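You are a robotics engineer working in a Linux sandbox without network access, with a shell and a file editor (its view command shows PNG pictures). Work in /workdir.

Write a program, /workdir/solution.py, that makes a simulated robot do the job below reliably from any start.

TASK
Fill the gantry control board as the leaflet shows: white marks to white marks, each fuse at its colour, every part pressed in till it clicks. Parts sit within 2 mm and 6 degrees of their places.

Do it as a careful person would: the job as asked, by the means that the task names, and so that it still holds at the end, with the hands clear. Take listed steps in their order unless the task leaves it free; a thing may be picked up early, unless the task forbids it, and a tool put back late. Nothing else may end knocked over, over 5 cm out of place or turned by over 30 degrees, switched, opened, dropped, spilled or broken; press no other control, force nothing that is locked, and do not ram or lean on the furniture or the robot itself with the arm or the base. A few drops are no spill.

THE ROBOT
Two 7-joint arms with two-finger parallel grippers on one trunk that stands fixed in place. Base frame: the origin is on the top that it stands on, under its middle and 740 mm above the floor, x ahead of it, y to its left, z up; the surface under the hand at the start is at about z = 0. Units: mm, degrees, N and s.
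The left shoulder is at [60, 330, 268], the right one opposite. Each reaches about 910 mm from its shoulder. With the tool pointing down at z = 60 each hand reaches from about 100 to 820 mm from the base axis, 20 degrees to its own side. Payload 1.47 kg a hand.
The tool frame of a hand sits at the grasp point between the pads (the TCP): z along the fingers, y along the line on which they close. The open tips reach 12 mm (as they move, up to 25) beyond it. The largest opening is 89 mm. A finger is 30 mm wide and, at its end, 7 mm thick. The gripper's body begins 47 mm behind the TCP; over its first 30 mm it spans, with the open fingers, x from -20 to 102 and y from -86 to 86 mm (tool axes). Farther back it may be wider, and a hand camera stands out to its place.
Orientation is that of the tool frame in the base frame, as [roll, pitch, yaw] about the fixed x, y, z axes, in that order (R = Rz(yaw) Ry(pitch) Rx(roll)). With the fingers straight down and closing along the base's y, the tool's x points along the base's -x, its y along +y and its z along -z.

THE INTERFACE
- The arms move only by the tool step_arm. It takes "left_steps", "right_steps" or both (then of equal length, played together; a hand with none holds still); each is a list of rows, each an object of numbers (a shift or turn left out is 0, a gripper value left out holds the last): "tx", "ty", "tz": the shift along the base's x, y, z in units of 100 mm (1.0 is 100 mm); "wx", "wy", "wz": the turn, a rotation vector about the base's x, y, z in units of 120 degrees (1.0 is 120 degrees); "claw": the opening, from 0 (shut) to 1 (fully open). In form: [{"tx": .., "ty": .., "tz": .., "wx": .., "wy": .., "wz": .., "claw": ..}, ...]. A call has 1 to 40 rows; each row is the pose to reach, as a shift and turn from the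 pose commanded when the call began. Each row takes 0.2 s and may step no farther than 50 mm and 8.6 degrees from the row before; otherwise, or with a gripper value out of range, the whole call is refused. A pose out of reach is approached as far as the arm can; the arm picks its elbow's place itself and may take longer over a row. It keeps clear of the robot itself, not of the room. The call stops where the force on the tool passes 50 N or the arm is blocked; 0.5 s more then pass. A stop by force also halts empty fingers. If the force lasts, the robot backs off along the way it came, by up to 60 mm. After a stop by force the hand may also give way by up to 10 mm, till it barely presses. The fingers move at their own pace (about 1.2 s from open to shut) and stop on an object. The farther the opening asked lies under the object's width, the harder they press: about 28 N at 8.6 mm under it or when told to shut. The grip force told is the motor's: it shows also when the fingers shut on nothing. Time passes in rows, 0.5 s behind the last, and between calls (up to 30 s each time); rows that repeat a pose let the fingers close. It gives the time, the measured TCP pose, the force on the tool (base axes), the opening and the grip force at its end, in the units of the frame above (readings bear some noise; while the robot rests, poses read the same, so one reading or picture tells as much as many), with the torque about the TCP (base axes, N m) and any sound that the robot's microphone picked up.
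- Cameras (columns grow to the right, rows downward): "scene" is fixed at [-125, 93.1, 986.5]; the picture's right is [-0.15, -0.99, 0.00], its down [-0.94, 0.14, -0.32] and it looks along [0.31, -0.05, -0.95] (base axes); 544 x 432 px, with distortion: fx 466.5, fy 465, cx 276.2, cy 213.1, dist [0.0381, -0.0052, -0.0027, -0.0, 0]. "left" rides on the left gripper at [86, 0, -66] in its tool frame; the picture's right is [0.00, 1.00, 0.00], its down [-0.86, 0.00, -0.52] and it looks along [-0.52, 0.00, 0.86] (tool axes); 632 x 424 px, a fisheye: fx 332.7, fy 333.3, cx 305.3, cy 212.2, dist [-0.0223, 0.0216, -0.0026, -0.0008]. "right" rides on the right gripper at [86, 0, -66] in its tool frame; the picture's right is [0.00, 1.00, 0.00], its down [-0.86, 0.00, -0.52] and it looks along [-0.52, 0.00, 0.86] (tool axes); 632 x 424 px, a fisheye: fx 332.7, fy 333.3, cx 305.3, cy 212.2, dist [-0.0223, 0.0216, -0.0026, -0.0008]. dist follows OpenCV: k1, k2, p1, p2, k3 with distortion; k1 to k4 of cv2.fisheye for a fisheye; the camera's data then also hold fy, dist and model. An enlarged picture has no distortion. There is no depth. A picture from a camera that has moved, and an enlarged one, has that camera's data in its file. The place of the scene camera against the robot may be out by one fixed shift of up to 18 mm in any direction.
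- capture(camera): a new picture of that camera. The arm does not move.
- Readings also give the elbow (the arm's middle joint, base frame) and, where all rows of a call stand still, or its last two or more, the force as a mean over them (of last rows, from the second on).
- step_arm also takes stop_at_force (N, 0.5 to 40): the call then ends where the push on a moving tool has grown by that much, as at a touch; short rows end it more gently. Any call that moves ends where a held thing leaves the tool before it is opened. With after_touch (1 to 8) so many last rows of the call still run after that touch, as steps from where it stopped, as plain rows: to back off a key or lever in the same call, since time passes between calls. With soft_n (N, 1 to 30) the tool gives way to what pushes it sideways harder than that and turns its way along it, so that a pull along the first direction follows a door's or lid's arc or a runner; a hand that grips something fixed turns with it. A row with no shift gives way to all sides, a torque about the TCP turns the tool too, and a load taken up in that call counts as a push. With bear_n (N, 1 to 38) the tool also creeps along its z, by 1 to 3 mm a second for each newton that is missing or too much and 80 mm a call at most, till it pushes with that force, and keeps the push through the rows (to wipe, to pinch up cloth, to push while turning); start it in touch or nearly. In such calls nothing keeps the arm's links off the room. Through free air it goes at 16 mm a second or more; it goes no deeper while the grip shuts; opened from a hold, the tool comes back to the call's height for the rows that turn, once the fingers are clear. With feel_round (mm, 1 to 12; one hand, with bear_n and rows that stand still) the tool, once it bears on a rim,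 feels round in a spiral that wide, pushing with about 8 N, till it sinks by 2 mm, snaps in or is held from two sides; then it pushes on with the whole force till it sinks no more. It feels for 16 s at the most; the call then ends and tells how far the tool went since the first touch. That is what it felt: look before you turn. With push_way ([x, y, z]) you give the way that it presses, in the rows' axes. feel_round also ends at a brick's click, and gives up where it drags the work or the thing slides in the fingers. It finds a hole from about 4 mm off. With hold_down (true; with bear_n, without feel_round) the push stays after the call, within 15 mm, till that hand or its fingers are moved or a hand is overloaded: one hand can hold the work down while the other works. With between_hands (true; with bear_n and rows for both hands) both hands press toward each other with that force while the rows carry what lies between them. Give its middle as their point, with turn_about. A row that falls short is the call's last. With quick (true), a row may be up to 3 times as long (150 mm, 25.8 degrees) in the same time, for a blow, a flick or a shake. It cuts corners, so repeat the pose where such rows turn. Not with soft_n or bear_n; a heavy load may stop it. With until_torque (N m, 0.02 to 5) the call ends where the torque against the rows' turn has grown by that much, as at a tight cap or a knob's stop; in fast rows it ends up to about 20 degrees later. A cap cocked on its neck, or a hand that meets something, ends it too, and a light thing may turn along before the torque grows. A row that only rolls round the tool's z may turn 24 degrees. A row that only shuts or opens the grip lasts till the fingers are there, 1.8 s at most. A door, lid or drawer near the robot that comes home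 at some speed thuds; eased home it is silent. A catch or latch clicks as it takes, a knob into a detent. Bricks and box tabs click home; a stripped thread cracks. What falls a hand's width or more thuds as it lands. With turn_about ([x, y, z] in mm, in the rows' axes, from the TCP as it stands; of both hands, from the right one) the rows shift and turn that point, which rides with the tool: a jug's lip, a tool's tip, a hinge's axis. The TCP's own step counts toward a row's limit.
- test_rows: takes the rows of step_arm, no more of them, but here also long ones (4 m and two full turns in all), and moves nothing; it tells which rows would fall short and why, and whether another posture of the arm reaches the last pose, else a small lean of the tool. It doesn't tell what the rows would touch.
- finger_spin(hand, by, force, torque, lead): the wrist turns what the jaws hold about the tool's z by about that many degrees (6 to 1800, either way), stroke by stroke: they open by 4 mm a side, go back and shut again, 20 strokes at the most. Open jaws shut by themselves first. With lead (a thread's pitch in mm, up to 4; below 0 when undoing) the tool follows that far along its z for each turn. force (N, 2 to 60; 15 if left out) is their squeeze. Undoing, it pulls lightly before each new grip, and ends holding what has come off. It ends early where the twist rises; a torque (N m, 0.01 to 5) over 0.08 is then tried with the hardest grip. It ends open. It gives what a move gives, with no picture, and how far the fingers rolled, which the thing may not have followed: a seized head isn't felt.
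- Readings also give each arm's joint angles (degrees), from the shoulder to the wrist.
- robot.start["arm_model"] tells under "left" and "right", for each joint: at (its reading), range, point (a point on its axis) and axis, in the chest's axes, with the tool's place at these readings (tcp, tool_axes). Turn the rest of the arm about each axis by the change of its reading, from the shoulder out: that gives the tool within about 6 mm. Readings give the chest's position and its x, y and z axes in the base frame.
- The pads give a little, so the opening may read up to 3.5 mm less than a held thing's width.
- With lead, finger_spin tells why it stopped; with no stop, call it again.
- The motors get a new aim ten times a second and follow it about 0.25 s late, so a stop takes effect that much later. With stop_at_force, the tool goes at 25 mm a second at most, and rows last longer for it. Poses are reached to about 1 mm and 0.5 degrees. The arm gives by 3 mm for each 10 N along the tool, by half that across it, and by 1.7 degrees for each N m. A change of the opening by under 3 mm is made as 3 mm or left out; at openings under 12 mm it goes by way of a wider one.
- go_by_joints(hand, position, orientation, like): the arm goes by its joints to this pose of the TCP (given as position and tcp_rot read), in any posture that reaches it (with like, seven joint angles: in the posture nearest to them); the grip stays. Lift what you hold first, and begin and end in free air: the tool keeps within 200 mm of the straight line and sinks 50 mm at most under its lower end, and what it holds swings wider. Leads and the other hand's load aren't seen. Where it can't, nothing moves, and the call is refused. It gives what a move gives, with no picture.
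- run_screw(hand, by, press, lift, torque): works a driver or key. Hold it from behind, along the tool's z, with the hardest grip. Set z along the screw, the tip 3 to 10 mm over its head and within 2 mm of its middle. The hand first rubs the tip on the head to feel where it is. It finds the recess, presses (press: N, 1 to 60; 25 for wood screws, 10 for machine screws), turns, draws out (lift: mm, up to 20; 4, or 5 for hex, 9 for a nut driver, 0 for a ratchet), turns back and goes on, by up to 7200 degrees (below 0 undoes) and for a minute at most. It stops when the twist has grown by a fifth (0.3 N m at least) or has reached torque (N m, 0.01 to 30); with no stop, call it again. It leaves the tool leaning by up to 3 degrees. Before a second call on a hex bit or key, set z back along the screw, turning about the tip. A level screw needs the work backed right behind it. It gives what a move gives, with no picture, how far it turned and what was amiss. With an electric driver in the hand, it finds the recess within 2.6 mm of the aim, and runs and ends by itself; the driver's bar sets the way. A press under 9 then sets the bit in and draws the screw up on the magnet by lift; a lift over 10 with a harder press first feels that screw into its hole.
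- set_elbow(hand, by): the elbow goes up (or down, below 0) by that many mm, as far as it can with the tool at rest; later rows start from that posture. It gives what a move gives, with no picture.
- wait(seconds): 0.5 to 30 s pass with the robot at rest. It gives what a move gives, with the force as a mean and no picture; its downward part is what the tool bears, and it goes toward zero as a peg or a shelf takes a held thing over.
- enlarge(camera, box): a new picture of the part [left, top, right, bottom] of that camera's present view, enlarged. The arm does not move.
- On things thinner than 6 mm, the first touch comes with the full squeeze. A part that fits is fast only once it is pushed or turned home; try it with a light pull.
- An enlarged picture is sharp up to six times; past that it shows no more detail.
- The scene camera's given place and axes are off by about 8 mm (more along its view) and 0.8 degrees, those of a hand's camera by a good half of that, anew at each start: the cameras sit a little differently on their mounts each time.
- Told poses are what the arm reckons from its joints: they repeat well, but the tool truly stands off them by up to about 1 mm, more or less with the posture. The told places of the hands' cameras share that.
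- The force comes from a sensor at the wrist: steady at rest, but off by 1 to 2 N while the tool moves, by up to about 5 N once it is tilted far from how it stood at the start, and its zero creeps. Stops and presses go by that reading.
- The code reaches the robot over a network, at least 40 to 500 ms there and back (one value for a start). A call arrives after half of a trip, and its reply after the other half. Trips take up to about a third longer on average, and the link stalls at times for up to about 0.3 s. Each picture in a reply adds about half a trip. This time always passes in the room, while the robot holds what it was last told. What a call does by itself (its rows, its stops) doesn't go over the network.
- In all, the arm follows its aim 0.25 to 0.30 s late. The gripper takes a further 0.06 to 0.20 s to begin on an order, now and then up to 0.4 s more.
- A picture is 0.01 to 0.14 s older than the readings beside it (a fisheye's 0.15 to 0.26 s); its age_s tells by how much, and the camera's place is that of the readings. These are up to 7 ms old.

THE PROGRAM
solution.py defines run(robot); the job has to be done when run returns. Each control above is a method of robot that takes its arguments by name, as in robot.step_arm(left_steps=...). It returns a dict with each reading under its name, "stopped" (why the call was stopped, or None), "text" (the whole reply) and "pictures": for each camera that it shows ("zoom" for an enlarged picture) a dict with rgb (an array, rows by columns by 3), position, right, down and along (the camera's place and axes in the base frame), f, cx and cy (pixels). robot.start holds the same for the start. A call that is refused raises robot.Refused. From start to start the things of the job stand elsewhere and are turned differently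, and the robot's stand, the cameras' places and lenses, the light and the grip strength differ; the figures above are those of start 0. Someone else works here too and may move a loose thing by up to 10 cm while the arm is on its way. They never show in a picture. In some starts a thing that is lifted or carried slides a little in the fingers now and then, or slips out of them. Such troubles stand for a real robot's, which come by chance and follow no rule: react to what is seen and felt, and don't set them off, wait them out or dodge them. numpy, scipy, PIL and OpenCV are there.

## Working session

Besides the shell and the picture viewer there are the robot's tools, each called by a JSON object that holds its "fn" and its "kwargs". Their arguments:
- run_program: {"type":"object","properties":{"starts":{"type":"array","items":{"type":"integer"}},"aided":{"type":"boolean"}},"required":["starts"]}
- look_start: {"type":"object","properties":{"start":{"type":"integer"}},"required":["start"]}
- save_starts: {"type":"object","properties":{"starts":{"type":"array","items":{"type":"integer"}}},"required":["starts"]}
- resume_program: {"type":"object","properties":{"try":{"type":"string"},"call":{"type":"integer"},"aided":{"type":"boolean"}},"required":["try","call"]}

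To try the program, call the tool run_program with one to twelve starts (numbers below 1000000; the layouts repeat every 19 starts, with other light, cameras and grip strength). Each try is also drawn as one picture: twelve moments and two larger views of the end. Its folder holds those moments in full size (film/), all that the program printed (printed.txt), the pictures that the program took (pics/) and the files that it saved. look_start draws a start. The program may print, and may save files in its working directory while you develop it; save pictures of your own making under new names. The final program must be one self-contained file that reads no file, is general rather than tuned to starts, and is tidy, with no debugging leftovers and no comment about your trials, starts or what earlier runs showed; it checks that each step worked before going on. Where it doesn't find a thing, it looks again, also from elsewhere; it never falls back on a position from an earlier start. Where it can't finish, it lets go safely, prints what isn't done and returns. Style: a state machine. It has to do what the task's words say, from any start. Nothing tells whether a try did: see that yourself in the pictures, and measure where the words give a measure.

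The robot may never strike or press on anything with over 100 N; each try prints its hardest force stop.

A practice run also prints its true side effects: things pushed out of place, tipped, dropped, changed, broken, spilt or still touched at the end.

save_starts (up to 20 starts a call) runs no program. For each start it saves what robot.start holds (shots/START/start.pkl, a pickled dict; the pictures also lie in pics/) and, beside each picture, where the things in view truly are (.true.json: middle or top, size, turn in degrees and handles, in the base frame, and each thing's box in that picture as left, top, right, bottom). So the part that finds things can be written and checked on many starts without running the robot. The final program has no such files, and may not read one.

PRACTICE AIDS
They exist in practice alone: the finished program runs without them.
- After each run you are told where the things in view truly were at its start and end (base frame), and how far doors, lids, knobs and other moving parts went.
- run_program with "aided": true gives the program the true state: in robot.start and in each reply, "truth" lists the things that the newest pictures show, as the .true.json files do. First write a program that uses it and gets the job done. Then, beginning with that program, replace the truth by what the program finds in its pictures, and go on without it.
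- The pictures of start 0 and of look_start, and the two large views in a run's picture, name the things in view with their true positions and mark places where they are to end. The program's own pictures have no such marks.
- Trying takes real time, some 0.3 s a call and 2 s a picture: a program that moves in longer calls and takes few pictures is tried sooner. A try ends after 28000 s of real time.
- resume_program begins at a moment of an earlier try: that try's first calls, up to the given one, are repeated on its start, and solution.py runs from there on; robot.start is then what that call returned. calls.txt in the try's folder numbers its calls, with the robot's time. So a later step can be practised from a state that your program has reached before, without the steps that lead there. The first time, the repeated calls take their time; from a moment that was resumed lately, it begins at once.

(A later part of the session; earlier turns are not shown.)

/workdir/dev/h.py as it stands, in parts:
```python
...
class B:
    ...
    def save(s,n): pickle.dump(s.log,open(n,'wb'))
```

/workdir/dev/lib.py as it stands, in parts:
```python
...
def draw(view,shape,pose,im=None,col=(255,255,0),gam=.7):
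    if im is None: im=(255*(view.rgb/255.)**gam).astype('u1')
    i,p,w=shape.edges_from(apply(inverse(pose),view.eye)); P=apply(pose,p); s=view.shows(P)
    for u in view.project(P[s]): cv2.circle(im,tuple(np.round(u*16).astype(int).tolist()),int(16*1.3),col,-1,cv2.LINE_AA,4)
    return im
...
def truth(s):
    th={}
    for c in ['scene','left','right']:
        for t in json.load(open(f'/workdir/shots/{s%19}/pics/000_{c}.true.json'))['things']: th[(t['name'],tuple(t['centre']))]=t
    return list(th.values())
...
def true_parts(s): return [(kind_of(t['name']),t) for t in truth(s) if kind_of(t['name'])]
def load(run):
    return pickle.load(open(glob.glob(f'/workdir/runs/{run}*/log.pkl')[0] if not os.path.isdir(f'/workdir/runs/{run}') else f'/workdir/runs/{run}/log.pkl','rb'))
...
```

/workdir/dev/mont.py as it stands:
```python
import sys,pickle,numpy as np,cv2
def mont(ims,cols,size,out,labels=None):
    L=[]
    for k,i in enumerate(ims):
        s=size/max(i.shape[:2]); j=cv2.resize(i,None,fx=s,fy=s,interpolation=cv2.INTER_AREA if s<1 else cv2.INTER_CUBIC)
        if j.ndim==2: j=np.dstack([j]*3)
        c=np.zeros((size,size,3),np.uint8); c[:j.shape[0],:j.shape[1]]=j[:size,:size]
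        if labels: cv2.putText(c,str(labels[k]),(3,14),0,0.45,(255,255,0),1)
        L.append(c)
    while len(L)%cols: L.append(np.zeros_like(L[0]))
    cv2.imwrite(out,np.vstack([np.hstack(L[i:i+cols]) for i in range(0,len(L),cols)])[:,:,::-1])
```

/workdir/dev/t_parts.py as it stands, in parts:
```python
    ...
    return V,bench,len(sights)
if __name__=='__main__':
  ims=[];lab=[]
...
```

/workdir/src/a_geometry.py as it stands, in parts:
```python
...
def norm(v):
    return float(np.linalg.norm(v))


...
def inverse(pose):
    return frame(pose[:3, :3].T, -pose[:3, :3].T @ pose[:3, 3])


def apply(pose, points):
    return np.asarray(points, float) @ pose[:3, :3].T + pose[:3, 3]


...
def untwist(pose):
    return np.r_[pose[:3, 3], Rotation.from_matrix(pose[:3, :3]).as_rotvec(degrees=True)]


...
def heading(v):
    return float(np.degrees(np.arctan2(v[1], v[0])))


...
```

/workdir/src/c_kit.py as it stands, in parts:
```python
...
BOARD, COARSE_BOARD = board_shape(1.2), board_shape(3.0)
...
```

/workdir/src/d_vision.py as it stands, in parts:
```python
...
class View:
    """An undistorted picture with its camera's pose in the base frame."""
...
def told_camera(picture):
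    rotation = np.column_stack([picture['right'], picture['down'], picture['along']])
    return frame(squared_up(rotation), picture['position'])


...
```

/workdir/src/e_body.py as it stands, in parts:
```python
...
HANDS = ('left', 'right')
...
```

```bash
cd /workdir; cat src/g_bench.py src/h_finding.py
```

```text
# ------------------------------------------------ the table and the way over it

@dataclass(eq=False)
class Part:
    kind: Kind
    pose: np.ndarray
    worth: float = 1.0

    @property
    def middle(self):
        return apply(self.pose, self.kind.shape.middle)

    @property
    def boxes(self):
        return posed(self.pose, self.kind.shape.boxes)


@dataclass
class Bench:
    """What is known to be on the table."""
    board: np.ndarray = None
    leaflet: np.ndarray = None
    holder: np.ndarray = None
    loose: list = field(default_factory=list)
    doubtful: list = field(default_factory=list)
    seated: dict = field(default_factory=dict)

    def tall_things(self):
        unseen = block((380, 900), about(2000), (0, 270))
        return np.vstack([MAST, unseen if self.leaflet is None else posed(self.leaflet, LEAFLET_BOXES)])

    def floor(self, point):
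        """The height of what a thing at this point would lie on."""
        for pose, half, height in ((self.board, (80, 120), BOARD_TOP + 1), (self.holder, HOLDER.high[:2], HOLDER.high[2])):
            if pose is not None and (np.abs(apply(inverse(pose), point)[:2]) < half).all():
                return height
        return 0.0

    def obstacles(self, but=None):
        boxes = [TABLE, self.tall_things()]
        boxes += [part.boxes for part in (*self.loose, *self.seated.values()) if part is not but]
        boxes += [posed(pose, own) for pose, own in ((self.board, BOARD_BOXES), (self.holder, HOLDER.boxes))
                  if pose is not None]
        return np.vstack(boxes)


def least_gap(boxes, obstacles, far=60.0):
    """The smallest gap between two sets of boxes, or far if it is larger."""
    near = (point_gaps(boxes[:, :3], obstacles) - np.linalg.norm(boxes[:, 3:6], axis=1)[:, None]) < far
    if not near.any():
        return far
    return min(far, box_gaps(boxes[near.any(1)], obstacles[near.any(0)]).min())


def ball_gap(first, first_radii, second, second_radii):
    return (np.linalg.norm(first[:, None] - second, axis=2) - first_radii[:, None] - second_radii).min()


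def hand_boxes(opening):
    return np.vstack([finger_boxes(opening, opening), palm_boxes(opening)])


class Mover:
    """Plans and makes the arms' moves through free air."""

    PARKED = np.array([-20.0, -30, 0, 130, 0, 80, 0])
    READY = np.array([30.0, -25, 0, 120, 0, 85, 0])
    AIR = 12.0

    def __init__(self, rig, bench):
        self.rig, self.bench = rig, bench
        self.held = {hand: None for hand in HANDS}

    def body(self, hand):
        """The boxes of a hand and of what it holds, in the tool's frame."""
        boxes = hand_boxes(self.rig.opening(hand))
        return boxes if self.held[hand] is None else np.vstack([boxes, self.held[hand].boxes])

    def arm_room(self, hand, joints):
        """How far the links of an arm stay from the table and the tall things on it."""
        arm = self.rig.arms[hand]
        things = np.vstack([self.bench.tall_things(), block((-300, 900), about(2000), (-100, 35))])
        moving = arm.ball_links >= 3
        return (point_gaps(arm.balls(joints)[moving], things).min(1) - arm.radii[moving]).min()

    def own_room(self, hand, joints, body):
        """How far a hand and its forearm stay from that arm's foot and upper arm."""
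        arm = self.rig.arms[hand]
        balls, inner, outer = arm.balls(joints), arm.ball_links <= 2, arm.ball_links >= 5
        return min(ball_gap(balls[inner], arm.radii[inner], balls[outer], arm.radii[outer]),
                   (point_gaps(balls[inner], posed(arm.pose(joints), body)).min(1) - arm.radii[inner]).min())

    def room_between(self, hand, joints, body, other_joints, other_body):
        """How far the links of each arm stay from the other arm and its hand."""
        arm, other = self.rig.arms[hand], self.rig.arms[OTHER[hand]]
        balls, other_balls = arm.balls(joints), other.balls(other_joints)
        return min(ball_gap(balls, arm.radii, other_balls, other.radii),
                   (point_gaps(balls, posed(other.pose(other_joints), other_body)).min(1) - arm.radii).min(),
                   (point_gaps(other_balls, posed(arm.pose(joints), body)).min(1) - other.radii).min())

    def strain(self, hand, joints, body):
        """A cost for a posture that is near a joint's limit or near the arm itself."""
        limits = self.rig.arms[hand].limits
        spare = np.minimum(joints - limits[:, 0], limits[:, 1] - joints)
        cramped = np.maximum(0, 1 - spare / (30, 15, 30, 12, 30, 20, 35))
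        return 3 * (cramped ** 2).sum() + (max(0, 20 - self.own_room(hand, joints, body)) / 10) ** 2

    def posture(self, hand, pose, body):
        """Joint angles for a pose that keep the arm off the room, and their cost; or None."""
        joints = self.rig.arms[hand].solve(pose)
        if joints is None or self.arm_room(hand, joints) < self.AIR / 2:
            return None
        return joints, self.strain(hand, joints, body)

    def way_is_free(self, hand, start, end):
        arm, other = self.rig.arms[hand], OTHER[hand]
        body, other_body = self.body(hand), self.body(other)
        obstacles = np.vstack([self.bench.obstacles(), posed(self.rig.tool(other), other_body)])

        def room(joints):
            return min(least_gap(posed(arm.pose(joints), body), obstacles), self.arm_room(hand, joints),
                       self.room_between(hand, joints, body, self.rig.joints(other), other_body))

        needed = min(self.AIR, room(start) - 1, room(end) - 1)
        count = int(np.abs((end - start) * (1, 1, 1, 1, 0.6, 0.6, 0.3)).max() / 2.5) + 2
        return all(room(joints) > needed for joints in np.linspace(start, end, count)[1:-1])

    def routes(self, hand, pose, joints):
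        """Ways to a pose, the shortest first; each a list of (straight, pose, joints)."""
        arm, here, now = self.rig.arms[hand], self.rig.aim[hand], self.rig.joints(hand)
        heights = ((0, 0), (0, 50), (50, 0), (50, 50), (0, 120), (120, 0), (120, 120), (200, 200))
        for by_way, (up, down) in itertools.product((False, True), heights):
            top, over = moved(here, up * Z), moved(pose, down * Z)
            top_joints, over_joints = arm.solve(top, now) if up else now, arm.solve(over, joints)
            if top_joints is None or over_joints is None:
                continue
            route = [(True, top, top_joints)] if up else []
            if by_way:
                ready = np.r_[self.READY[:6], (top_joints[6] + over_joints[6]) / 2]
                route.append((False, arm.pose(ready), ready))
            route.append((False, over, over_joints))
            yield route + ([(False, pose, joints)] if down else [])

    def travel(self, hand, pose, joints):
        """Take a hand to a pose in free air."""
        reason = 'no way is free'
        for _ in range(3):
            start = self.rig.joints(hand)
            for route in self.routes(hand, pose, joints):
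                stops = [start] + [leg[2] for leg in route]
                if not all(self.way_is_free(hand, a, b) for a, b in zip(stops, stops[1:])):
                    continue
                try:
                    for straight, stop, stop_joints in route:
                        if straight:
                            self.rig.glide(hand, stop)
                        else:
                            self.rig.swing(hand, stop, stop_joints)
                    return
                except Trouble as trouble:
                    reason = trouble
                    if np.abs(self.rig.joints(hand) - start).max() > 1:
                        break
            else:
                break
        raise Trouble(f'the {hand} hand cannot get there ({reason})')

    def park(self, hand):
        now = self.rig.joints(hand)
        joints = np.r_[self.PARKED[:6], np.clip(now[6], -60, 60)]
        if np.abs(now - joints).max() > 8:
            self.travel(hand, self.rig.arms[hand].pose(joints), joints)

    def sight_is_free(self, hand, joints, eye, target):
        line = np.linspace(target, eye, 16)[1:-2]
        arms = [(self.rig.arms[hand], joints), (self.rig.arms[OTHER[hand]], self.rig.joints(OTHER[hand]))]
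        things = MAST if self.bench.leaflet is None else self.bench.tall_things()
        return (point_gaps(line, things).min() > 5
                and all(ball_gap(line, np.zeros(len(line)), arm.balls(at), arm.radii) > 10 for arm, at in arms))

    def face(self, hand, target, distance, slants=(0, 15, 30), bearings=range(0, 360, 60), rolls=range(0, 360, 45)):
        """Turn a hand's camera on a point from a distance. It looks down at one of the
        slants, from one of the bearings; a roll is the heading of the picture's rows."""
        self.park(OTHER[hand])
        body, now, obstacles = self.body(hand), self.rig.joints(hand), self.bench.obstacles()
        options = []
        for slant in slants:
            if len(options) > 2 and min(option[0] for option in options) < slant / 10:
                break
            for bearing, roll in itertools.product(bearings if slant else (0,), rolls):
                eye = target + distance * unit(Z + np.tan(np.radians(slant)) * level(bearing))
                pose = axes(level(roll), target - eye, eye) @ turn(X, 6) @ inverse(CAMERA_IN_TOOL)
                posture = least_gap(posed(pose, body), obstacles) > self.AIR and self.posture(hand, pose, body)
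                if posture and self.own_room(hand, posture[0], body) > 25:
                    joints, strain = posture
                    hidden = not self.sight_is_free(hand, joints, eye, target)
                    options.append((strain + np.abs(joints - now).max() / 200 + slant / 10 + 5 * hidden, pose, joints))
        for _, pose, joints in sorted(options, key=lambda option: option[0])[:3]:
            try:
                return self.travel(hand, pose, joints)
            except Trouble:
                continue
        raise Trouble(f'the {hand} camera cannot be turned on {target.round()}')


# ---------------------------------------------------------- finding things

LEAST_WORTH, SURE_WORTH = 0.22, 0.36
TONE_AXES = np.array([[0.3, 0.3, 0.3], [0.707, -0.707, 0], [0.408, 0.408, -0.816]], np.float32)


def tones(rgb):
    """Brightness and two colour figures, to which exposure and colour cast only add constants."""
    return np.log(np.asarray(rgb, np.float32) + 10) @ TONE_AXES.T


def tone_of(colour):
    return tones(PALETTE[colour]) - tones(PALETTE['table'])


def shrunk(view, point, half, pixel):
    """The tones of a square round a point, in pixels of this many mm and half of them each way."""
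    step = view.scale(point) * pixel
    grid = view.project(point) + step * np.stack(np.meshgrid(*2 * [np.arange(-half, half + 1)]), -1)
    soft = cv2.GaussianBlur(view.rgb, (0, 0), 0.45 * step) if step > 1.5 else view.rgb
    return tones(view.sample(soft, grid))


def table_tone(image):
    """The commonest dull tone of a picture."""
    flat = image.reshape(-1, 3)
    return np.median(flat[np.argsort(np.linalg.norm(flat[:, 1:], axis=1))[:max(len(flat) // 2, 1)]], axis=0)


def likeness(view, shape, poses, slack, detail=16):
    """Compare a view with drawings of a shape at poses that share its middle, each shifted by up to slack
    mm. Gives each pose's best correlation and the pixel where its middle then shows."""
    middle, pixel = apply(poses[0], shape.middle), shape.span / detail
    half, reach, step = int(detail) + 3, int(np.ceil(slack / pixel)), view.scale(middle) * pixel
    size, centre = 2 * half + 1, view.project(middle)
    image = shrunk(view, middle, half + reach, pixel)
    rim = np.vstack([image[0], image[-1], image[:, 0], image[:, -1]])
    table = table_tone(rim)
    ground = np.exp(np.linalg.solve(TONE_AXES, np.median(rim, axis=0) - table + tones(PALETTE['table']))) - 10
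    blank = np.tile(np.r_[np.maximum(ground, 0), 0].astype(np.float32), (4 * size, 4 * size, 1))
    drawings, masks = [], []
    for pose in poses:
        shade = 0.7 + 0.3 * np.maximum(shape.face_normals @ pose[2, :3], -0.5)
        values = np.c_[shape.face_colours * shade[:, None], np.ones(len(shade))].tolist()
        pixels = 4 * ((view.project(apply(pose, shape.face_corners)) - centre) / step + half) + 1.5
        canvas = shape.paint(blank.copy(), pixels, apply(inverse(pose), view.eye), values)
        canvas = cv2.GaussianBlur(cv2.resize(canvas, (size, size), interpolation=cv2.INTER_AREA), (3, 3), 0.55)
        drawings.append(tones(canvas[..., :3]).reshape(-1, 3))
        masks.append(np.minimum(cv2.blur(canvas[..., 3], (7, 7)) * 3, 1).ravel())
    drawings, masks = np.array(drawings), np.array(masks)
    masks /= masks.sum(1, keepdims=True)
    drawings -= (drawings * masks[..., None]).sum(1, keepdims=True)
    weighted = drawings * masks[..., None]
    windows = np.lib.stride_tricks.sliding_window_view(image - table, (size, size), (0, 1)).reshape(-1, 3, size * size)
    agreement = windows.reshape(len(windows), -1) @ weighted.transpose(0, 2, 1).reshape(len(poses), -1).T
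    seen = np.maximum((windows ** 2).sum(1) @ masks.T - ((windows @ masks.T) ** 2).sum(1), 0) + 0.002
    drawn = (drawings * weighted).sum((1, 2))
    scores = agreement / np.sqrt(np.sqrt(seen * drawn) * (seen + drawn) / 2)
    rows, columns = np.divmod(scores.argmax(0), 2 * reach + 1)
    return scores.max(0), centre + step * (np.c_[columns, rows] - reach)


def about_middle(shape, rotation, middle):
    """The pose with this rotation that puts a shape's middle at a point."""
    return placed(rotation, middle) @ frame(None, -shape.middle)


def tipped(up):
    """A rotation that turns this direction of a shape upward."""
    return inverse(axes(X if abs(up[0]) < 0.9 else -Z, up))


def best_matches(view, shape, rotations, middle, slack, count, detail=16):
    """The poses at this height that look most like what a view shows near a point."""
    scores, pixels = likeness(view, shape, [about_middle(shape, r, middle) for r in rotations], slack, detail)
    chosen = []
    for i in np.argsort(-scores):
        if len(chosen) < count and all(gap(rotations[i], rotations[j])[1] > 25 for j in chosen):
            chosen.append(i)
    return [(scores[i], about_middle(shape, rotations[i], view.at_height(pixels[i], middle[2]))) for i in chosen]


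def blobs(view, colour, size, least=0.12):
    """The pixels where a view shows a spot of this colour, about this many mm wide."""
    zoom = 5.0 / size / view.scale(view.at_height(view.size / 2, 0))
    image = tones(cv2.resize(view.rgb, None, fx=min(zoom * 2, 1), fy=min(zoom * 2, 1), interpolation=cv2.INTER_AREA))
    width, wanted = 5.0 * min(zoom * 2, 1) / zoom, tone_of(colour)
    if colour == 'black':
        strength = -1.3 * image[..., 0] - 2 * np.maximum(np.linalg.norm((image - table_tone(image))[..., 1:], axis=2) - 0.15, 0)
    else:
        chroma, way = (image - table_tone(image))[..., 1:], unit(wanted[1:])
        strength = np.clip(chroma @ way - 1.2 * np.abs(chroma @ (-way[1], way[0])), 0, 0.6 * norm(wanted[1:]))
        strength /= 0.6 * norm(wanted[1:])
    strength = strength.astype(np.float32)
    spot = cv2.GaussianBlur(strength, (0, 0), 0.3 * width) - cv2.GaussianBlur(strength, (0, 0), 0.9 * width)
    rows, columns = np.nonzero((spot == cv2.dilate(spot, np.ones((int(width) | 1,) * 2))) & (spot > least))
    order = np.argsort(-spot[rows, columns])
    return (np.c_[columns, rows][order] + 0.5) * view.size[0] / image.shape[1] - 0.5


def on_level(pose, sink=0.3):
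    """The stiffness for a thing that may only slide and turn on what it stands on."""
    return spring((6, 6, sink), (0.3, 0.3, 8), pose)


def find_flat(views, shape):
    """The pose of a large thing that lies flat on the table, or None."""
    matches, fits = [], []
    for view in views:
        middle = view.at_height(view.size / 2, shape.middle[2])
        turns = [turn(Z, a) for a in range(0, 360, 10)]
        matches += [(*match, view) for match in best_matches(view, shape, turns, middle, 130, 2, shape.span // 9)]
    for _, pose, view in sorted(matches, key=lambda match: -match[0])[:5]:
        turns = [turn(Z, heading(pose[:3, 0]) + a) for a in range(-10, 11, 2)]
        score, pose = best_matches(view, shape, turns, apply(pose, shape.middle), 20, 1, 40)[0]
        fit = fit_edges([view], shape, pose, on_level(pose, 4), (5, 3, 1.5, 1))
        fits.append((fit.support * score * view.shows(apply(pose, shape.points)).mean(), fit.pose))
    worth, pose = max(fits, key=lambda fit: fit[0])
    return pose if worth > 0.1 else None


def find_leaflet(views):
    """The pose of the leaflet, from the long step in brightness along its lower edge; or None."""
    cell, xs, ys = 3.0, np.arange(300, 760, 3.0), np.arange(-520, 720, 3.0)
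    grid = np.stack(np.meshgrid(xs, ys, [0.0], indexing='ij'), -1).reshape(-1, 3)
    total, count = np.zeros((len(xs), len(ys)), np.float32), np.zeros((len(xs), len(ys)), np.float32)
    for view in views:
        image = tones(view.sample(view.smooth, view.project(grid).reshape(len(xs), len(ys), 2)))
        colourful = np.maximum(np.linalg.norm((image - table_tone(image))[..., 1:], axis=2) - 0.25, 0)
        paper = 1.3 * image[..., 0] + 2 * image[..., 2] - 3 * colourful
        seen = cv2.erode(view.shows(grid).reshape(total.shape).astype(np.uint8), np.ones((9, 3)), borderValue=0)
        ahead = np.minimum(np.roll(paper, -1, 0), np.roll(paper, -3, 0))
        total += seen * np.clip(ahead - np.maximum(np.roll(paper, 1, 0), np.roll(paper, 3, 0)), 0, 0.3) / 0.3
        count += seen
    step, yaws, scores = total / np.maximum(count, 1), np.arange(-30, 31), []
    for yaw in yaws:
        kernel = np.zeros((101, 161), np.float32)
        for along in np.arange(-CARD_SIZE[1] / 2 - 24, CARD_SIZE[1] / 2 + 25, cell):
            row, column = np.round(along / cell * level(yaw + 90)[:2]).astype(int) + (50, 80)
            kernel[row, column] += cell / (CARD_SIZE[1] if abs(along) <= CARD_SIZE[1] / 2 else -60)
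        scores.append(cv2.filter2D(step, -1, kernel, borderType=cv2.BORDER_CONSTANT))
    scores, fits = np.array(scores), []
    for _ in range(3):
        yaw, row, column = np.unravel_index(scores.argmax(), scores.shape)
        pose = shift(xs[row], ys[column]) @ turn(Z, yaws[yaw]) @ CARD_IN_LEAFLET
        fit = fit_edges(views, CARD, pose, on_level(pose), (8, 4))
        sides = [edges.match(fit.pose, 3.0)[1][edges.points[:, 0] > 10]
                 for edges in (Edges(view, CARD, fit.pose, 4) for view in views) if len(edges.index)]
        fits.append((scores.max() * np.concatenate([[0], *sides]).mean(), fit.pose @ inverse(CARD_IN_LEAFLET)))
        scores[:, max(row - 12, 0):row + 13] = 0
    worth, pose = max(fits, key=lambda fit: fit[0])
    return pose if worth > 0.15 else None


def judged(views, kind, fit):
    """A fitted part, with how well its colours and edges agree with the views (0 to 1)."""
    alike = np.mean([likeness(view, kind.shape, [fit.pose], 0.1, 22)[0][0] for view in views])
    support = fit.support if len(views) == 1 else np.mean(
        [fit_edges([view], kind.shape, fit.pose, spring(0.5, 0.01), (0.8,)).support for view in views])
    part = Part(kind, fit.pose, max(alike, 0) * support)
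    part.dbg = (alike, support)
    return part


def part_at_rest(view, kind, pixel, bench, slack=9.0):
    """The part, lying or standing in a usual way, that best explains a view near a pixel."""
    shape, floor, matches = kind.shape, bench.floor(view.at_height(pixel, 12)), []
    rests = [(up, floor - ((shape.hull - shape.middle) @ up).min()) for up in kind.rests]
    if floor == HOLDER.high[2]:
        rests.append((Z, floor + shape.middle[2]))
    for up, height in rests:
        rotations = [turn(Z, a) @ tipped(up) for a in range(0, 360, 12)]
        matches += best_matches(view, shape, rotations, view.at_height(pixel, height), slack, 2)
    best = sorted(matches, key=lambda match: -match[0])[:3]
    fits = []
    for score, pose in best:
        if score > max(0.42, best[0][0] - 0.08):
            rotations = [turn(Z, a) @ placed(pose, (0, 0, 0)) for a in range(-9, 10, 3)]
            pose = best_matches(view, shape, rotations, apply(pose, shape.middle), 1.5, 1, 28)[0][1]
            fits.append(fit_edges([view], shape, pose, resting(kind, pose), (1.4, 0.8, 0.5)))
    return max((judged([view], kind, fit) for fit in fits), key=lambda part: part.worth, default=None)


def meeting_point(views, pixels):
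    """The point that lies nearest to the rays through a pixel of each view."""
    across = [np.eye(3) - np.outer(ray, ray) for ray in (unit(view.rays(pixel)) for view, pixel in zip(views, pixels))]
    return np.linalg.solve(sum(across), sum(matrix @ view.eye for matrix, view in zip(across, views)))


def part_anyhow(views, kind, middle):
    """The part, turned in any way, that best explains two views near a point."""
    shape, fits, tried = kind.shape, [], []
    ups = [level(137.5 * i) * np.sqrt(1 - z * z) + z * Z for i, z in enumerate(np.linspace(-0.98, 0.98, 70))]
    rotations = [turn(Z, a) @ tipped(up) for up in ups if len(kind.turns) == 1 or up[1] > -0.1 for a in range(0, 360, 20)]
    found = [likeness(view, shape, [about_middle(shape, r, middle) for r in rotations], 8, 13) for view in views]
    for i in np.argsort(-sum(scores for scores, _ in found)):
        if len(tried) < 6 and all(gap(rotations[i], other)[1] > 25 for other in tried):
            tried.append(rotations[i])
            pose = about_middle(shape, rotations[i], meeting_point(views, [pixels[i] for _, pixels in found]))
            fits.append(fit_edges(views, shape, pose, spring(4, 15), (2.5, 1.8, 1.2, 0.8, 0.5)))
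    return max((judged(views, kind, fit) for fit in fits), key=lambda part: part.worth)


def measure(views, kind, middle, bench):
    """The part near a point, from close views of it; or None."""
    guesses = [part for part in (part_at_rest(view, kind, view.project(middle), bench) for view in views) if part]
    settled = [judged(views, kind, fit_edges(views, kind.shape, part.pose, resting(kind, part.pose))) for part in guesses]
    best = max(settled, key=lambda part: part.worth, default=Part(kind, about_middle(kind.shape, np.eye(4), middle), 0.0))
    if len(views) > 1:
        askew = [judged(views, kind, fit_edges(views, kind.shape, best.pose, spring(4, 15)))]
        if best.worth < 0.6:
            askew.append(part_anyhow(views, kind, middle))
        best = max([best] + [part for part in askew if part.worth > best.worth + 0.06], key=lambda part: part.worth)
    return best if best.worth > SURE_WORTH else None


def resting(kind, pose):
    """The stiffness for a part at rest; a round one that lies may also roll."""
    stiffness = on_level(pose, 0.8)
    if kind.round and lean(pose[:3, 2]) > 45:
        stiffness[5, :] = stiffness[:, 5] = 0
        stiffness[5, 5] = 1 / 20 ** 2
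    return stiffness


def find_parts(view, kinds, bench):
    """The parts of these kinds that a view seems to show."""
    parts = []
    for kind in kinds:
        for pixel in blobs(view, kind.colour, 1.1 * kind.shape.span)[:10]:
            spot = view.at_height(pixel, 10)
            around = spot + 0.7 * kind.shape.span * np.array([X, Y, -X, -Y])
            if view.shows(around).all() and all(norm((spot - part.middle)[:2]) > 12 for part in bench.seated.values()):
                parts.append(part_at_rest(view, kind, pixel, bench, 0.4 * kind.shape.span))
    return [part for part in parts if part and part.worth > LEAST_WORTH]


def distinct(parts):
    """Of sightings that overlap, only the best."""
    kept = []
    for part in sorted(parts, key=lambda part: -part.worth):
        if all(norm((part.middle - other.middle)[:2]) > 0.42 * (part.kind.shape.span + other.kind.shape.span) for other in kept):
            kept.append(part)
    return kept


def calibrate(sights, board):
    """The board's pose and each camera's error on its mount, from fits of the board in several views.
    A sight is the hand, the told pose of its camera and the board's pose as that camera saw it."""
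    def unpack(values):
        errors = {hand: twist(values[3 + 6 * i:9 + 6 * i]) for i, hand in enumerate(HANDS)}
        return shift(*values[:2]) @ turn(Z, values[2]), errors

    def misfits(values):
        pose, errors = unpack(values)
        apart = [untwist(inverse(told @ errors[hand] @ seen) @ pose) / np.repeat((0.6, 0.15), 3) for hand, told, seen in sights]
        return np.concatenate(apart + [values[3:] / np.tile(np.repeat((5, 0.6), 3), 2)])

    return unpack(least_squares(misfits, np.r_[board[:2, 3], heading(board[:3, 0]), np.zeros(12)], loss='soft_l1').x)
```

```bash
cd /workdir; cat src/i_scout.py dev/spy.py dev/x_survey.py dev/lib.py dev/build.sh
```

```text
# ------------------------------------------------------------ looking round

class Scout:
    """Takes the cameras round the table and keeps the bench up to date."""

    TILES = [(hand, np.array([x, y, 0.0])) for hand, ys in (('left', (425, 210)), ('right', (-5, -220)))
             for y, way in zip(ys, (1, -1)) for x in (130, 340, 530)[::way]]

    def __init__(self, mover):
        self.mover, self.rig, self.bench = mover, mover.rig, mover.bench
        self.sights, self.mistaken, self.tours = [], [], 0

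    def look(self, hand, point, radius, but=None):
        """A view that knows what stands in its way."""
        view = self.rig.look(hand, point, radius)
        if self.bench.leaflet is not None:
            view.blockers.append((CARD, self.bench.leaflet @ CARD_IN_LEAFLET))
        view.blockers += [(part.kind.shape, part.pose) for part in self.bench.seated.values() if part is not but]
        return view

    def tour(self):
        """Views of the whole table: from straight above at first, from a new side each later time."""
        slants, bearings = ((0, 15, 30), range(0, 360, 60)) if not self.tours else (
            (22, 10), [110 * self.tours + a for a in (-40, 0, 40)])
        self.tours += 1
        views = []
        for hand, spot in self.TILES:
            try:
                self.mover.face(hand, spot, 430, slants, bearings, range(0, 360, 90))
            except Trouble:
                continue
            views.append((hand, self.look(hand, spot, 165)))
        return views

    def sight_board(self, hand, view):
        """Note where a view shows the board."""
        board, error = self.bench.board, self.rig.correction[hand]
        turns = [turn(Z, heading(board[:3, 0]) + a) for a in (-2, 0, 2)]
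        pose = best_matches(view, COARSE_BOARD, turns, apply(board, BOARD.middle), 22, 1, 44)[0][1]
        fit = fit_edges([view], BOARD, pose, spring(8, 1), (5, 3, 1.5, 0.8, 0.5))
        if fit.support > 0.4:
            self.sights.append((hand, view.camera @ inverse(error), inverse(view.camera) @ fit.pose))

    def calibrate_cameras(self):
        """Find how each camera sits on its hand, by looking at the board from all sides."""
        middle = apply(self.bench.board, BOARD.middle)
        for hand in HANDS[::-1]:
            self.mover.park(OTHER[hand])
            body, stations = self.mover.body(hand), []
            for bearing in range(0, 360, 72):
                pose = axes(level(bearing), -Z, np.r_[min(middle[0], 235), middle[1], 175] + 20 * level(bearing))
                posture = self.mover.posture(hand, pose, body)
                if posture and posture[1] < 3 and least_gap(posed(pose, body), self.bench.obstacles()) > Mover.AIR:
                    stations.append((pose, posture[0]))
            way = np.sign(self.rig.joints(hand)[6]) or 1
            for pose, joints in sorted(stations, key=lambda station: -way * station[1][6]):
                self.mover.travel(hand, pose, joints)
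                self.sight_board(hand, self.look(hand, middle, 135))
            if sum(sight[0] == hand for sight in self.sights) < 3:
                raise Trouble(f'the {hand} camera does not see the board well')
        self.bench.board, self.rig.correction = calibrate(self.sights, self.bench.board)

    def survey(self):
        """Find the board, the leaflet, the holder and the loose parts."""
        tour, errors = self.tour(), dict(self.rig.correction)
        views = [view for _, view in tour]
        if self.bench.leaflet is None:
            self.bench.board = find_flat(views, COARSE_BOARD)
            if self.bench.board is None:
                raise Trouble('the board is not in sight')
            self.bench.board[2, 3], self.sights = 0.0, []
            self.calibrate_cameras()
            for hand, view in tour:
                view.camera = view.camera @ inverse(errors[hand]) @ self.rig.correction[hand]
        leaflet = find_leaflet(views)
        if leaflet is None and self.bench.leaflet is None:
            raise Trouble('the leaflet is not in sight')
        if leaflet is not None:
            self.bench.leaflet = leaflet
            for view in views:
                view.blockers.append((CARD, leaflet @ CARD_IN_LEAFLET))
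        self.bench.holder = find_flat(views, HOLDER)
        self.bench.loose, self.bench.doubtful = [], []
        self.take_stock(views)

    def take_stock(self, views):
        """Add the parts that these views show to what is known. Of each kind,
        sightings beyond the number still missing are kept as doubtful."""
        missing = [socket.kind for socket in SOCKETS if socket not in self.bench.seated]
        seen = [part for view in views for part in find_parts(view, [kind for kind in KINDS if kind in missing], self.bench)
                if not any(part.kind is wrong.kind and norm(part.middle - wrong.middle) < 10 for wrong in self.mistaken)]
        known = [part for part in self.bench.loose + self.bench.doubtful if not self.should_show(views, part)]
        self.bench.loose, self.bench.doubtful = [], []
        for part in distinct(seen + known):
            if part.kind in missing:
                missing.remove(part.kind)
                self.bench.loose.append(part)
            else:
                self.bench.doubtful.append(part)

    @staticmethod
    def should_show(views, part):
        return any(view.shows(apply(part.pose, part.kind.shape.hull), 25).all() for view in views)

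    @staticmethod
    def nearer_hand(point):
        return 'left' if point[1] > 20 else 'right'

    def search_near(self, point):
        """Look over the table round a point."""
        hand = self.nearer_hand(point)
        self.mover.face(hand, point, 380)
        self.take_stock([self.look(hand, point, 150)])

    def inspect(self, part):
        """Measure a part from two sides. Gives None where it is not there."""
        hand, middle = self.nearer_hand(part.middle), part.middle
        self.mover.face(hand, middle, 215, (20, 10, 35))
        views = [self.look(hand, middle, 42)]
        first = heading(views[0].eye - middle)
        try:
            self.mover.face(hand, middle, 215, (30, 42), [first + a for a in (180, 135, -135, 90, -90)])
            views.append(self.look(hand, middle, 42))
        except Trouble:
            pass
        return measure(views, part.kind, middle, self.bench)


# ---- development aids
import pickle, time, os
np.set_printoptions(suppress=True, precision=2, linewidth=170)
LOG = []
class Spy:
    def __init__(s, robot):
        s.r = robot; s.start = robot.start; s.Refused = robot.Refused; s.last = dict(robot.start); s.tag = None; s.n = 0; s.truth = {}
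    def __getattr__(s, name):
        def f(**k):
            try:
                r = getattr(s.r, name)(**k)
            except s.Refused as e:
                print('   REFUSED', name, str(e)[:200]); raise
            s.n += 1
            if name != 'test_rows': s.last.update(r)
            if name == 'enlarge':
                LOG.append(dict(tag=s.tag, n=s.n, hand=k['camera'], picture=r['pictures']['zoom'], truth=r.get('truth'),
                                reading={a: b for a, b in s.last.items() if a not in ('pictures', 'text', 'truth')}))
            return r
        return f
def save_log():
    pickle.dump(LOG, open('log.pkl', 'wb'))
def run(robot):
    robot = Spy(robot); t0=time.time()
    rig = Rig(robot); bench = Bench(); mover = Mover(rig, bench); scout = Scout(mover)
    for hand in HANDS:
        if rig.tool(hand)[2,3] < 320: rig.glide(hand, placed(rig.tool(hand), np.r_[rig.tool(hand)[:2,3], 320]))
    robot.tag = 'survey'; res = []
    try:
        scout.survey()
        for part in list(bench.loose):
            if part.kind.round or len(part.kind.turns) > 1 or part.worth < .4 or lean(part.pose[:3,2]) > 20:
                robot.tag = ('inspect', len(res), part.kind.name, part.middle)
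                try: m = scout.inspect(part)
                except Trouble as e: print(e); m = None
                res.append((part.kind.name, part.pose, part.worth, m and (m.pose, m.worth)))
    finally:
        save_log()
        pickle.dump(dict(board=bench.board, leaflet=bench.leaflet, holder=bench.holder, corr=rig.correction, sights=scout.sights, res=res,
                     loose=[(p.kind.name, p.pose, p.worth) for p in bench.loose]), open('bench.pkl', 'wb'))
    print('time', rig.reading['time'], round(time.time()-t0), len(bench.loose), [r[3] and round(float(r[3][1]),2) for r in res])
import glob,sys,pickle,os
sys.path.insert(0,'/workdir/dev')
for _f in sorted(glob.glob('/workdir/src/*.py')): exec(compile(open(_f).read(),_f,'exec'))
from mont import mont
np.set_printoptions(suppress=True,precision=2,linewidth=170)
def draw(view,shape,pose,im=None,col=(255,255,0),gam=.7):
    if im is None: im=(255*(view.rgb/255.)**gam).astype('u1')
    i,p,w=shape.edges_from(apply(inverse(pose),view.eye)); P=apply(pose,p); s=view.shows(P)
    for u in view.project(P[s]): cv2.circle(im,tuple(np.round(u*16).astype(int).tolist()),int(16*1.3),col,-1,cv2.LINE_AA,4)
    return im
import json,time
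def truth(s):
    th={}
    for c in ['scene','left','right']:
        for t in json.load(open(f'/workdir/shots/{s%19}/pics/000_{c}.true.json'))['things']: th[(t['name'],tuple(t['centre']))]=t
    return list(th.values())
def kind_of(name):
    return next((k for k in KINDS if k.name in name),None)
def true_parts(s): return [(kind_of(t['name']),t) for t in truth(s) if kind_of(t['name'])]
def load(run):
    return pickle.load(open(glob.glob(f'/workdir/runs/{run}*/log.pkl')[0] if not os.path.isdir(f'/workdir/runs/{run}') else f'/workdir/runs/{run}/log.pkl','rb'))
def tool_of(l,h=None):
    h=h or l['hand']; r=l['reading']; return frame(Rotation.from_euler('xyz',r[h+'_tcp_rot'],degrees=True).as_matrix(),r[h+'_position'])
SURVEYS={13:'010_start13',12:'010_start12',**{s:f'013_start{s}' for s in (2,6,8,11,15,18)}}
#!/bin/sh
# build.sh [extra.py]: concatenates the sources (and an optional experiment) into solution.py
cd /workdir && cat src/*.py $1 > solution.py && python -m py_compile solution.py && wc -l solution.py
```

```bash
cd /workdir; cat > dev/t_bench.py <<'E'
from lib import *
def report(run,s):
    b=pickle.load(open(f'/workdir/runs/{run}/bench.pkl','rb')); T=truth(s)
    print('==',run,'board',b['board'][:3,3],round(heading(b['board'][:3,0]),2),[ (t['centre'],t.get('turn')) for t in T if 'board' in t['name']][:1])
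    for h in HANDS: print(h,untwist(b['corr'][h]))
    res=np.array([untwist(inverse(told@b['corr'][h]@seen)@b['board']) for h,told,seen in b['sights']]); print('resid',np.abs(res).max(0),res.mean(0))
    L=list(b['loose']); 
    for k,t in true_parts(s):
        c=np.array(t['centre']); m=[(n,p,w) for n,p,w in L if n==k.name and norm((apply(p,k.shape.middle)-c)[:2])<15]
        r=[x for x in b['res'] if x[0]==k.name and norm((apply(x[1],k.shape.middle)-c)[:2])<15]
        print(f'{k.name:15s}',c,t.get('size'),t.get('turn'),'MISSING' if not m else f'{apply(m[0][1],k.shape.middle)-c} w{m[0][2]:.2f}', '' if not r else (r[0][3] and f'| {apply(r[0][3][0],k.shape.middle)-c} up {r[0][3][0][2,:3]} w{r[0][3][1]:.2f}'))
if __name__=='__main__':
    for a in sys.argv[1:]: report(a,int(a.split('start')[1]))
E
cd dev; python t_bench.py 014_start6 014_start11; python - <<'E'
import json
t=json.load(open('/workdir/shots/6/pics/000_scene.true.json'))
print(t.keys())
for x in t['things']: print(x)
E
```

```text
== 014_start6 board [295.1   39.94   0.  ] 0.1 [([550.0, -50.0, 133.0], None)]
left [-1.   -0.04 -9.02 -0.03  0.08  0.46]
right [ 3.47 -3.28  8.96 -0.06  0.42 -0.17]
resid [1.28 1.42 3.98 0.74 1.47 0.26] [-0.07  0.1   0.27 -0.06 -0.2   0.02]
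driver          [276. 260.  12.] [20.0, 23.0, 23.0] None [-0.9  -1.03  1.33] w0.63 
terminal block  [ 176. -150.   12.] [22.0, 13.0, 24.0] None [ 0.3   0.84 -0.24] w0.52 
driver          [377. 206.  12.] [20.0, 23.0, 23.0] None [-0.66 -0.76  0.77] w0.60 
terminal block  [ 132. -108.   12.] [22.0, 13.0, 24.0] None [-0.29  0.91  1.18] w0.61 
driver          [302. 203.  12.] [20.0, 23.0, 23.0] None MISSING 
terminal block  [ 324. -305.   12.] [22.0, 13.0, 24.0] None [ 2.64 -0.08 -0.02] w0.48 
red fuse        [ 387. -124.   12.] [5.0, 19.0, 20.0] None [ 0.9  -3.61 -9.23] w0.42 | [ 0.71 -2.86  1.39] up [-0.68  0.61 -0.41] w0.50
blue fuse       [ 413. -202.    3.] [5.0, 19.0, 20.0] None [ 2.79 -0.57 -2.42] w0.60 | [ 0.33 -2.79 -0.55] up [0. 1. 0.] w0.56
yellow fuse     [ 412. -168.    3.] [5.0, 19.0, 20.0] None [ 2.48  0.47 -1.41] w0.70 | [ 1.3  -2.32 -0.31] up [-0.  1.  0.] w0.69
relay           [155.  27.  18.] [27.0, 27.0, 35.0] None [-0.21  0.75 -0.67] w0.77 
relay           [198. -81.  18.] [27.0, 27.0, 35.0] None [ 0.88  1.3  -1.48] w0.72 
processor       [541. 209.  10.] [22.0, 50.0, 19.0] None [ 0.95 -0.11 -2.18] w0.55 
capacitor       [419. -38.   9.] [18.0, 18.0, 39.0] None [ 0.7  -0.21 -0.63] w0.50 | [ 1.02 -3.23 -1.61] up [ 0.76 -0.65 -0.  ] w0.54
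== 014_start11 board [345.23  40.1    0.  ] 0.09 []
left [-2.99 -2.67 -2.85 -0.32  0.18  0.2 ]
right [ 0.04  0.49  7.5  -0.14  0.1   0.03]
resid [0.25 0.68 0.13 0.1  0.14 0.09] [-0.    0.03 -0.   -0.01  0.04 -0.  ]
driver          [354. 202.  12.] [20.0, 23.0, 23.0] None [ 0.38 -1.01  0.48] w0.66 
terminal block  [474. -51.  12.] [22.0, 13.0, 24.0] None [-1.19  0.02  0.41] w0.43 
driver          [503. 283.  12.] [20.0, 23.0, 23.0] None [ 0.33 -1.09  0.37] w0.70 
terminal block  [ 491. -273.   12.] [22.0, 13.0, 24.0] None [0.26 0.15 0.99] w0.51 
driver          [247. -29.  12.] [20.0, 23.0, 23.0] None [-1.41  0.14 -0.67] w0.55 
terminal block  [ 396. -304.   12.] [22.0, 13.0, 24.0] None [0.85 0.41 0.01] w0.41 
red fuse        [ 480. -141.    3.] [5.0, 19.0, 20.0] None [ 0.51 -0.52 -2.11] w0.64 | [ 1.25 -1.53 -1.44] up [-0.01  1.   -0.01] w0.67
blue fuse       [ 545. -214.    3.] [5.0, 19.0, 20.0] None [ 0.15  0.32 -2.72] w0.52 | [-0.53 -0.84 -1.39] up [-0.    1.   -0.01] w0.54
yellow fuse     [ 375. -194.   19.] [5.0, 19.0, 20.0] None [ 2.51 -0.11 -0.35] w0.33 | [ 1.52 -1.11 -0.84] up [ 0.01 -0.    1.  ] w0.56
relay           [179.  64.  18.] [27.0, 27.0, 35.0] None [ 0.51 -1.28 -1.06] w0.75 
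relay           [113. 258.  18.] [27.0, 27.0, 35.0] None [-1.   -0.75 -0.71] w0.86 
processor       [223. 299.  10.] [22.0, 50.0, 19.0] None [-0.05 -0.33 -2.75] w0.68 
capacitor       [233.   1.   9.] [18.0, 18.0, 39.0] None [-1.48  0.32 -0.13] w0.49 | [1.19 0.29 1.02] up [0.97 0.24 0.01] w0.49
dict_keys(['time_s', 'things'])
{'name': 'purple stepper driver', 'centre': [276.0, 260.0, 12.0], 'size': [20.0, 23.0, 23.0], 'yaw': 58.0, 'tilt': 0, 'foot_top_z': [0.0, 23.0], 'box': [162, 173, 175, 186]}
{'name': 'green terminal block', 'centre': [176.0, -150.0, 12.0], 'size': [22.0, 13.0, 24.0], 'yaw': 30.0, 'tilt': 0, 'foot_top_z': [0.0, 24.0], 'box': [356, 217, 367, 230]}
{'name': 'purple stepper driver', 'centre': [377.0, 206.0, 12.0], 'size': [20.0, 23.0, 23.0], 'yaw': -88.0, 'tilt': 0, 'foot_top_z': [0.0, 23.0], 'box': [190, 129, 200, 141]}
{'name': 'green terminal block', 'centre': [132.0, -108.0, 12.0], 'size': [22.0, 13.0, 24.0], 'yaw': 116.0, 'tilt': 0, 'foot_top_z': [0.0, 24.0], 'box': [335, 239, 348, 249]}
{'name': 'purple stepper driver', 'centre': [302.0, 203.0, 12.0], 'size': [20.0, 23.0, 23.0], 'yaw': 92.0, 'tilt': 0, 'foot_top_z': [0.0, 23.0], 'box': [190, 162, 200, 173]}
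{'name': 'green terminal block', 'centre': [324.0, -305.0, 12.0], 'size': [22.0, 13.0, 24.0], 'yaw': 42.0, 'tilt': 0, 'foot_top_z': [0.0, 24.0], 'box': [423, 150, 437, 163]}
{'name': 'red fuse', 'centre': [387.0, -124.0, 12.0], 'size': [5.0, 19.0, 20.0], 'yaw': -158.0, 'tilt': 114, 'foot_top_z': [0.0, 24.0], 'box': [340, 127, 351, 132]}
{'name': 'blue fuse', 'centre': [413.0, -202.0, 3.0], 'size': [5.0, 19.0, 20.0], 'yaw': 91.0, 'tilt': 90, 'foot_top_z': [0.0, 5.0], 'box': [374, 117, 383, 126]}
{'name': 'yellow fuse', 'centre': [412.0, -168.0, 3.0], 'size': [5.0, 19.0, 20.0], 'yaw': -63.0, 'tilt': 90, 'foot_top_z': [0.0, 5.0], 'box': [358, 116, 370, 126]}
{'name': 'black relay', 'centre': [155.0, 27.0, 18.0], 'size': [27.0, 27.0, 35.0], 'yaw': -21.0, 'tilt': 0, 'foot_top_z': [0.0, 35.0], 'box': [269, 224, 285, 242]}
{'name': 'black relay', 'centre': [198.0, -81.0, 18.0], 'size': [27.0, 27.0, 35.0], 'yaw': 177.0, 'tilt': 0, 'foot_top_z': [0.0, 35.0], 'box': [321, 205, 335, 220]}
{'name': 'blue processor module', 'centre': [541.0, 209.0, 10.0], 'size': [22.0, 50.0, 19.0], 'yaw': 106.0, 'tilt': 0, 'foot_top_z': [0.0, 19.0], 'box': [188, 57, 203, 78]}
{'name': 'brown capacitor', 'centre': [419.0, -38.0, 9.0], 'size': [18.0, 18.0, 39.0], 'yaw': -120.0, 'tilt': 90, 'foot_top_z': [-3.0, 21.0], 'box': [298, 109, 312, 127]}
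{'name': 'control board leaflet', 'centre': [550.0, -50.0, 133.0], 'size': [420.0, 193.0, 265.0], 'yaw': -93.0, 'tilt': 0, 'foot_top_z': [0.0, 265.0], 'box': [206, -9, 410, 108]}
{'name': 'pink parts holder', 'centre': [333.0, -192.0, 8.0], 'size': [132.0, 96.0, 16.0], 'yaw': -91.0, 'tilt': 0, 'foot_top_z': [0.0, 16.0], 'box': [346, 131, 410, 176]}
{'name': 'white puzzle piece', 'centre': [380.0, -368.0, 16.0], 'size': [59.0, 59.0, 32.0], 'yaw': 96.0, 'tilt': 0, 'foot_top_z': [0.0, 32.0], 'box': [439, 119, 473, 146]}
```

```bash
cd /workdir/dev; cat > t_cal.py <<'E'
from lib import *
run=sys.argv[1]
b=pickle.load(open(f'/workdir/runs/{run}/bench.pkl','rb')); L=load(run)
for h,told,seen in b['sights']:
    print(h,told[:3,3],untwist(inverse(told@b['corr'][h]@seen)@b['board']))
ims=[]
S=[l for l in L if l['tag']=='survey'][12:]
for l in S:
    v=View(l['picture'],told_camera(l['picture'])@b['corr'][l['hand']])
    ims.append(draw(v,BOARD,b['board']))
print(len(ims),ims[0].shape)
from PIL import Image
mont(ims,'/workdir/viz/a.png') if 0 else None
W=max(i.shape[1] for i in ims);H=max(i.shape[0] for i in ims)
M=np.zeros((H*((len(ims)+2)//3),W*3,3),'u1')
for i,im in enumerate(ims): M[i//3*H:i//3*H+im.shape[0],i%3*W:i%3*W+im.shape[1]]=im
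Image.fromarray(M).resize((1600,int(1600*M.shape[0]/M.shape[1]))).save('/workdir/viz/a.png')
E
python t_cal.py 014_start6; cat mont.py
```

```text
right [149.  -28.5 241.2] [-0.36  0.23 -0.37 -0.    0.03 -0.03]
right [149.9  95.9 241.1] [-1.28 -0.42 -0.25 -0.    0.02 -0.08]
right [341.9  33.2 240.8] [ 0.32 -0.1   3.98 -0.74  0.13  0.26]
right [268.1 -67.2 240.8] [-0.46  1.42 -0.13  0.08 -0.28 -0.05]
left [148.5  95.7 241.2] [ 0.62  0.02  0.42  0.05  0.   -0.08]
left [149.2 -28.7 240.8] [0.11 0.04 0.34 0.06 0.14 0.03]
left [267.7 -67.2 241.3] [ 0.55 -0.48 -2.09  0.11 -1.47  0.05]
10 (632, 632, 3)
import sys,pickle,numpy as np,cv2
def mont(ims,cols,size,out,labels=None):
    L=[]
    for k,i in enumerate(ims):
        s=size/max(i.shape[:2]); j=cv2.resize(i,None,fx=s,fy=s,interpolation=cv2.INTER_AREA if s<1 else cv2.INTER_CUBIC)
        if j.ndim==2: j=np.dstack([j]*3)
        c=np.zeros((size,size,3),np.uint8); c[:j.shape[0],:j.shape[1]]=j[:size,:size]
        if labels: cv2.putText(c,str(labels[k]),(3,14),0,0.45,(255,255,0),1)
        L.append(c)
    while len(L)%cols: L.append(np.zeros_like(L[0]))
    cv2.imwrite(out,np.vstack([np.hstack(L[i:i+cols]) for i in range(0,len(L),cols)])[:,:,::-1])
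```

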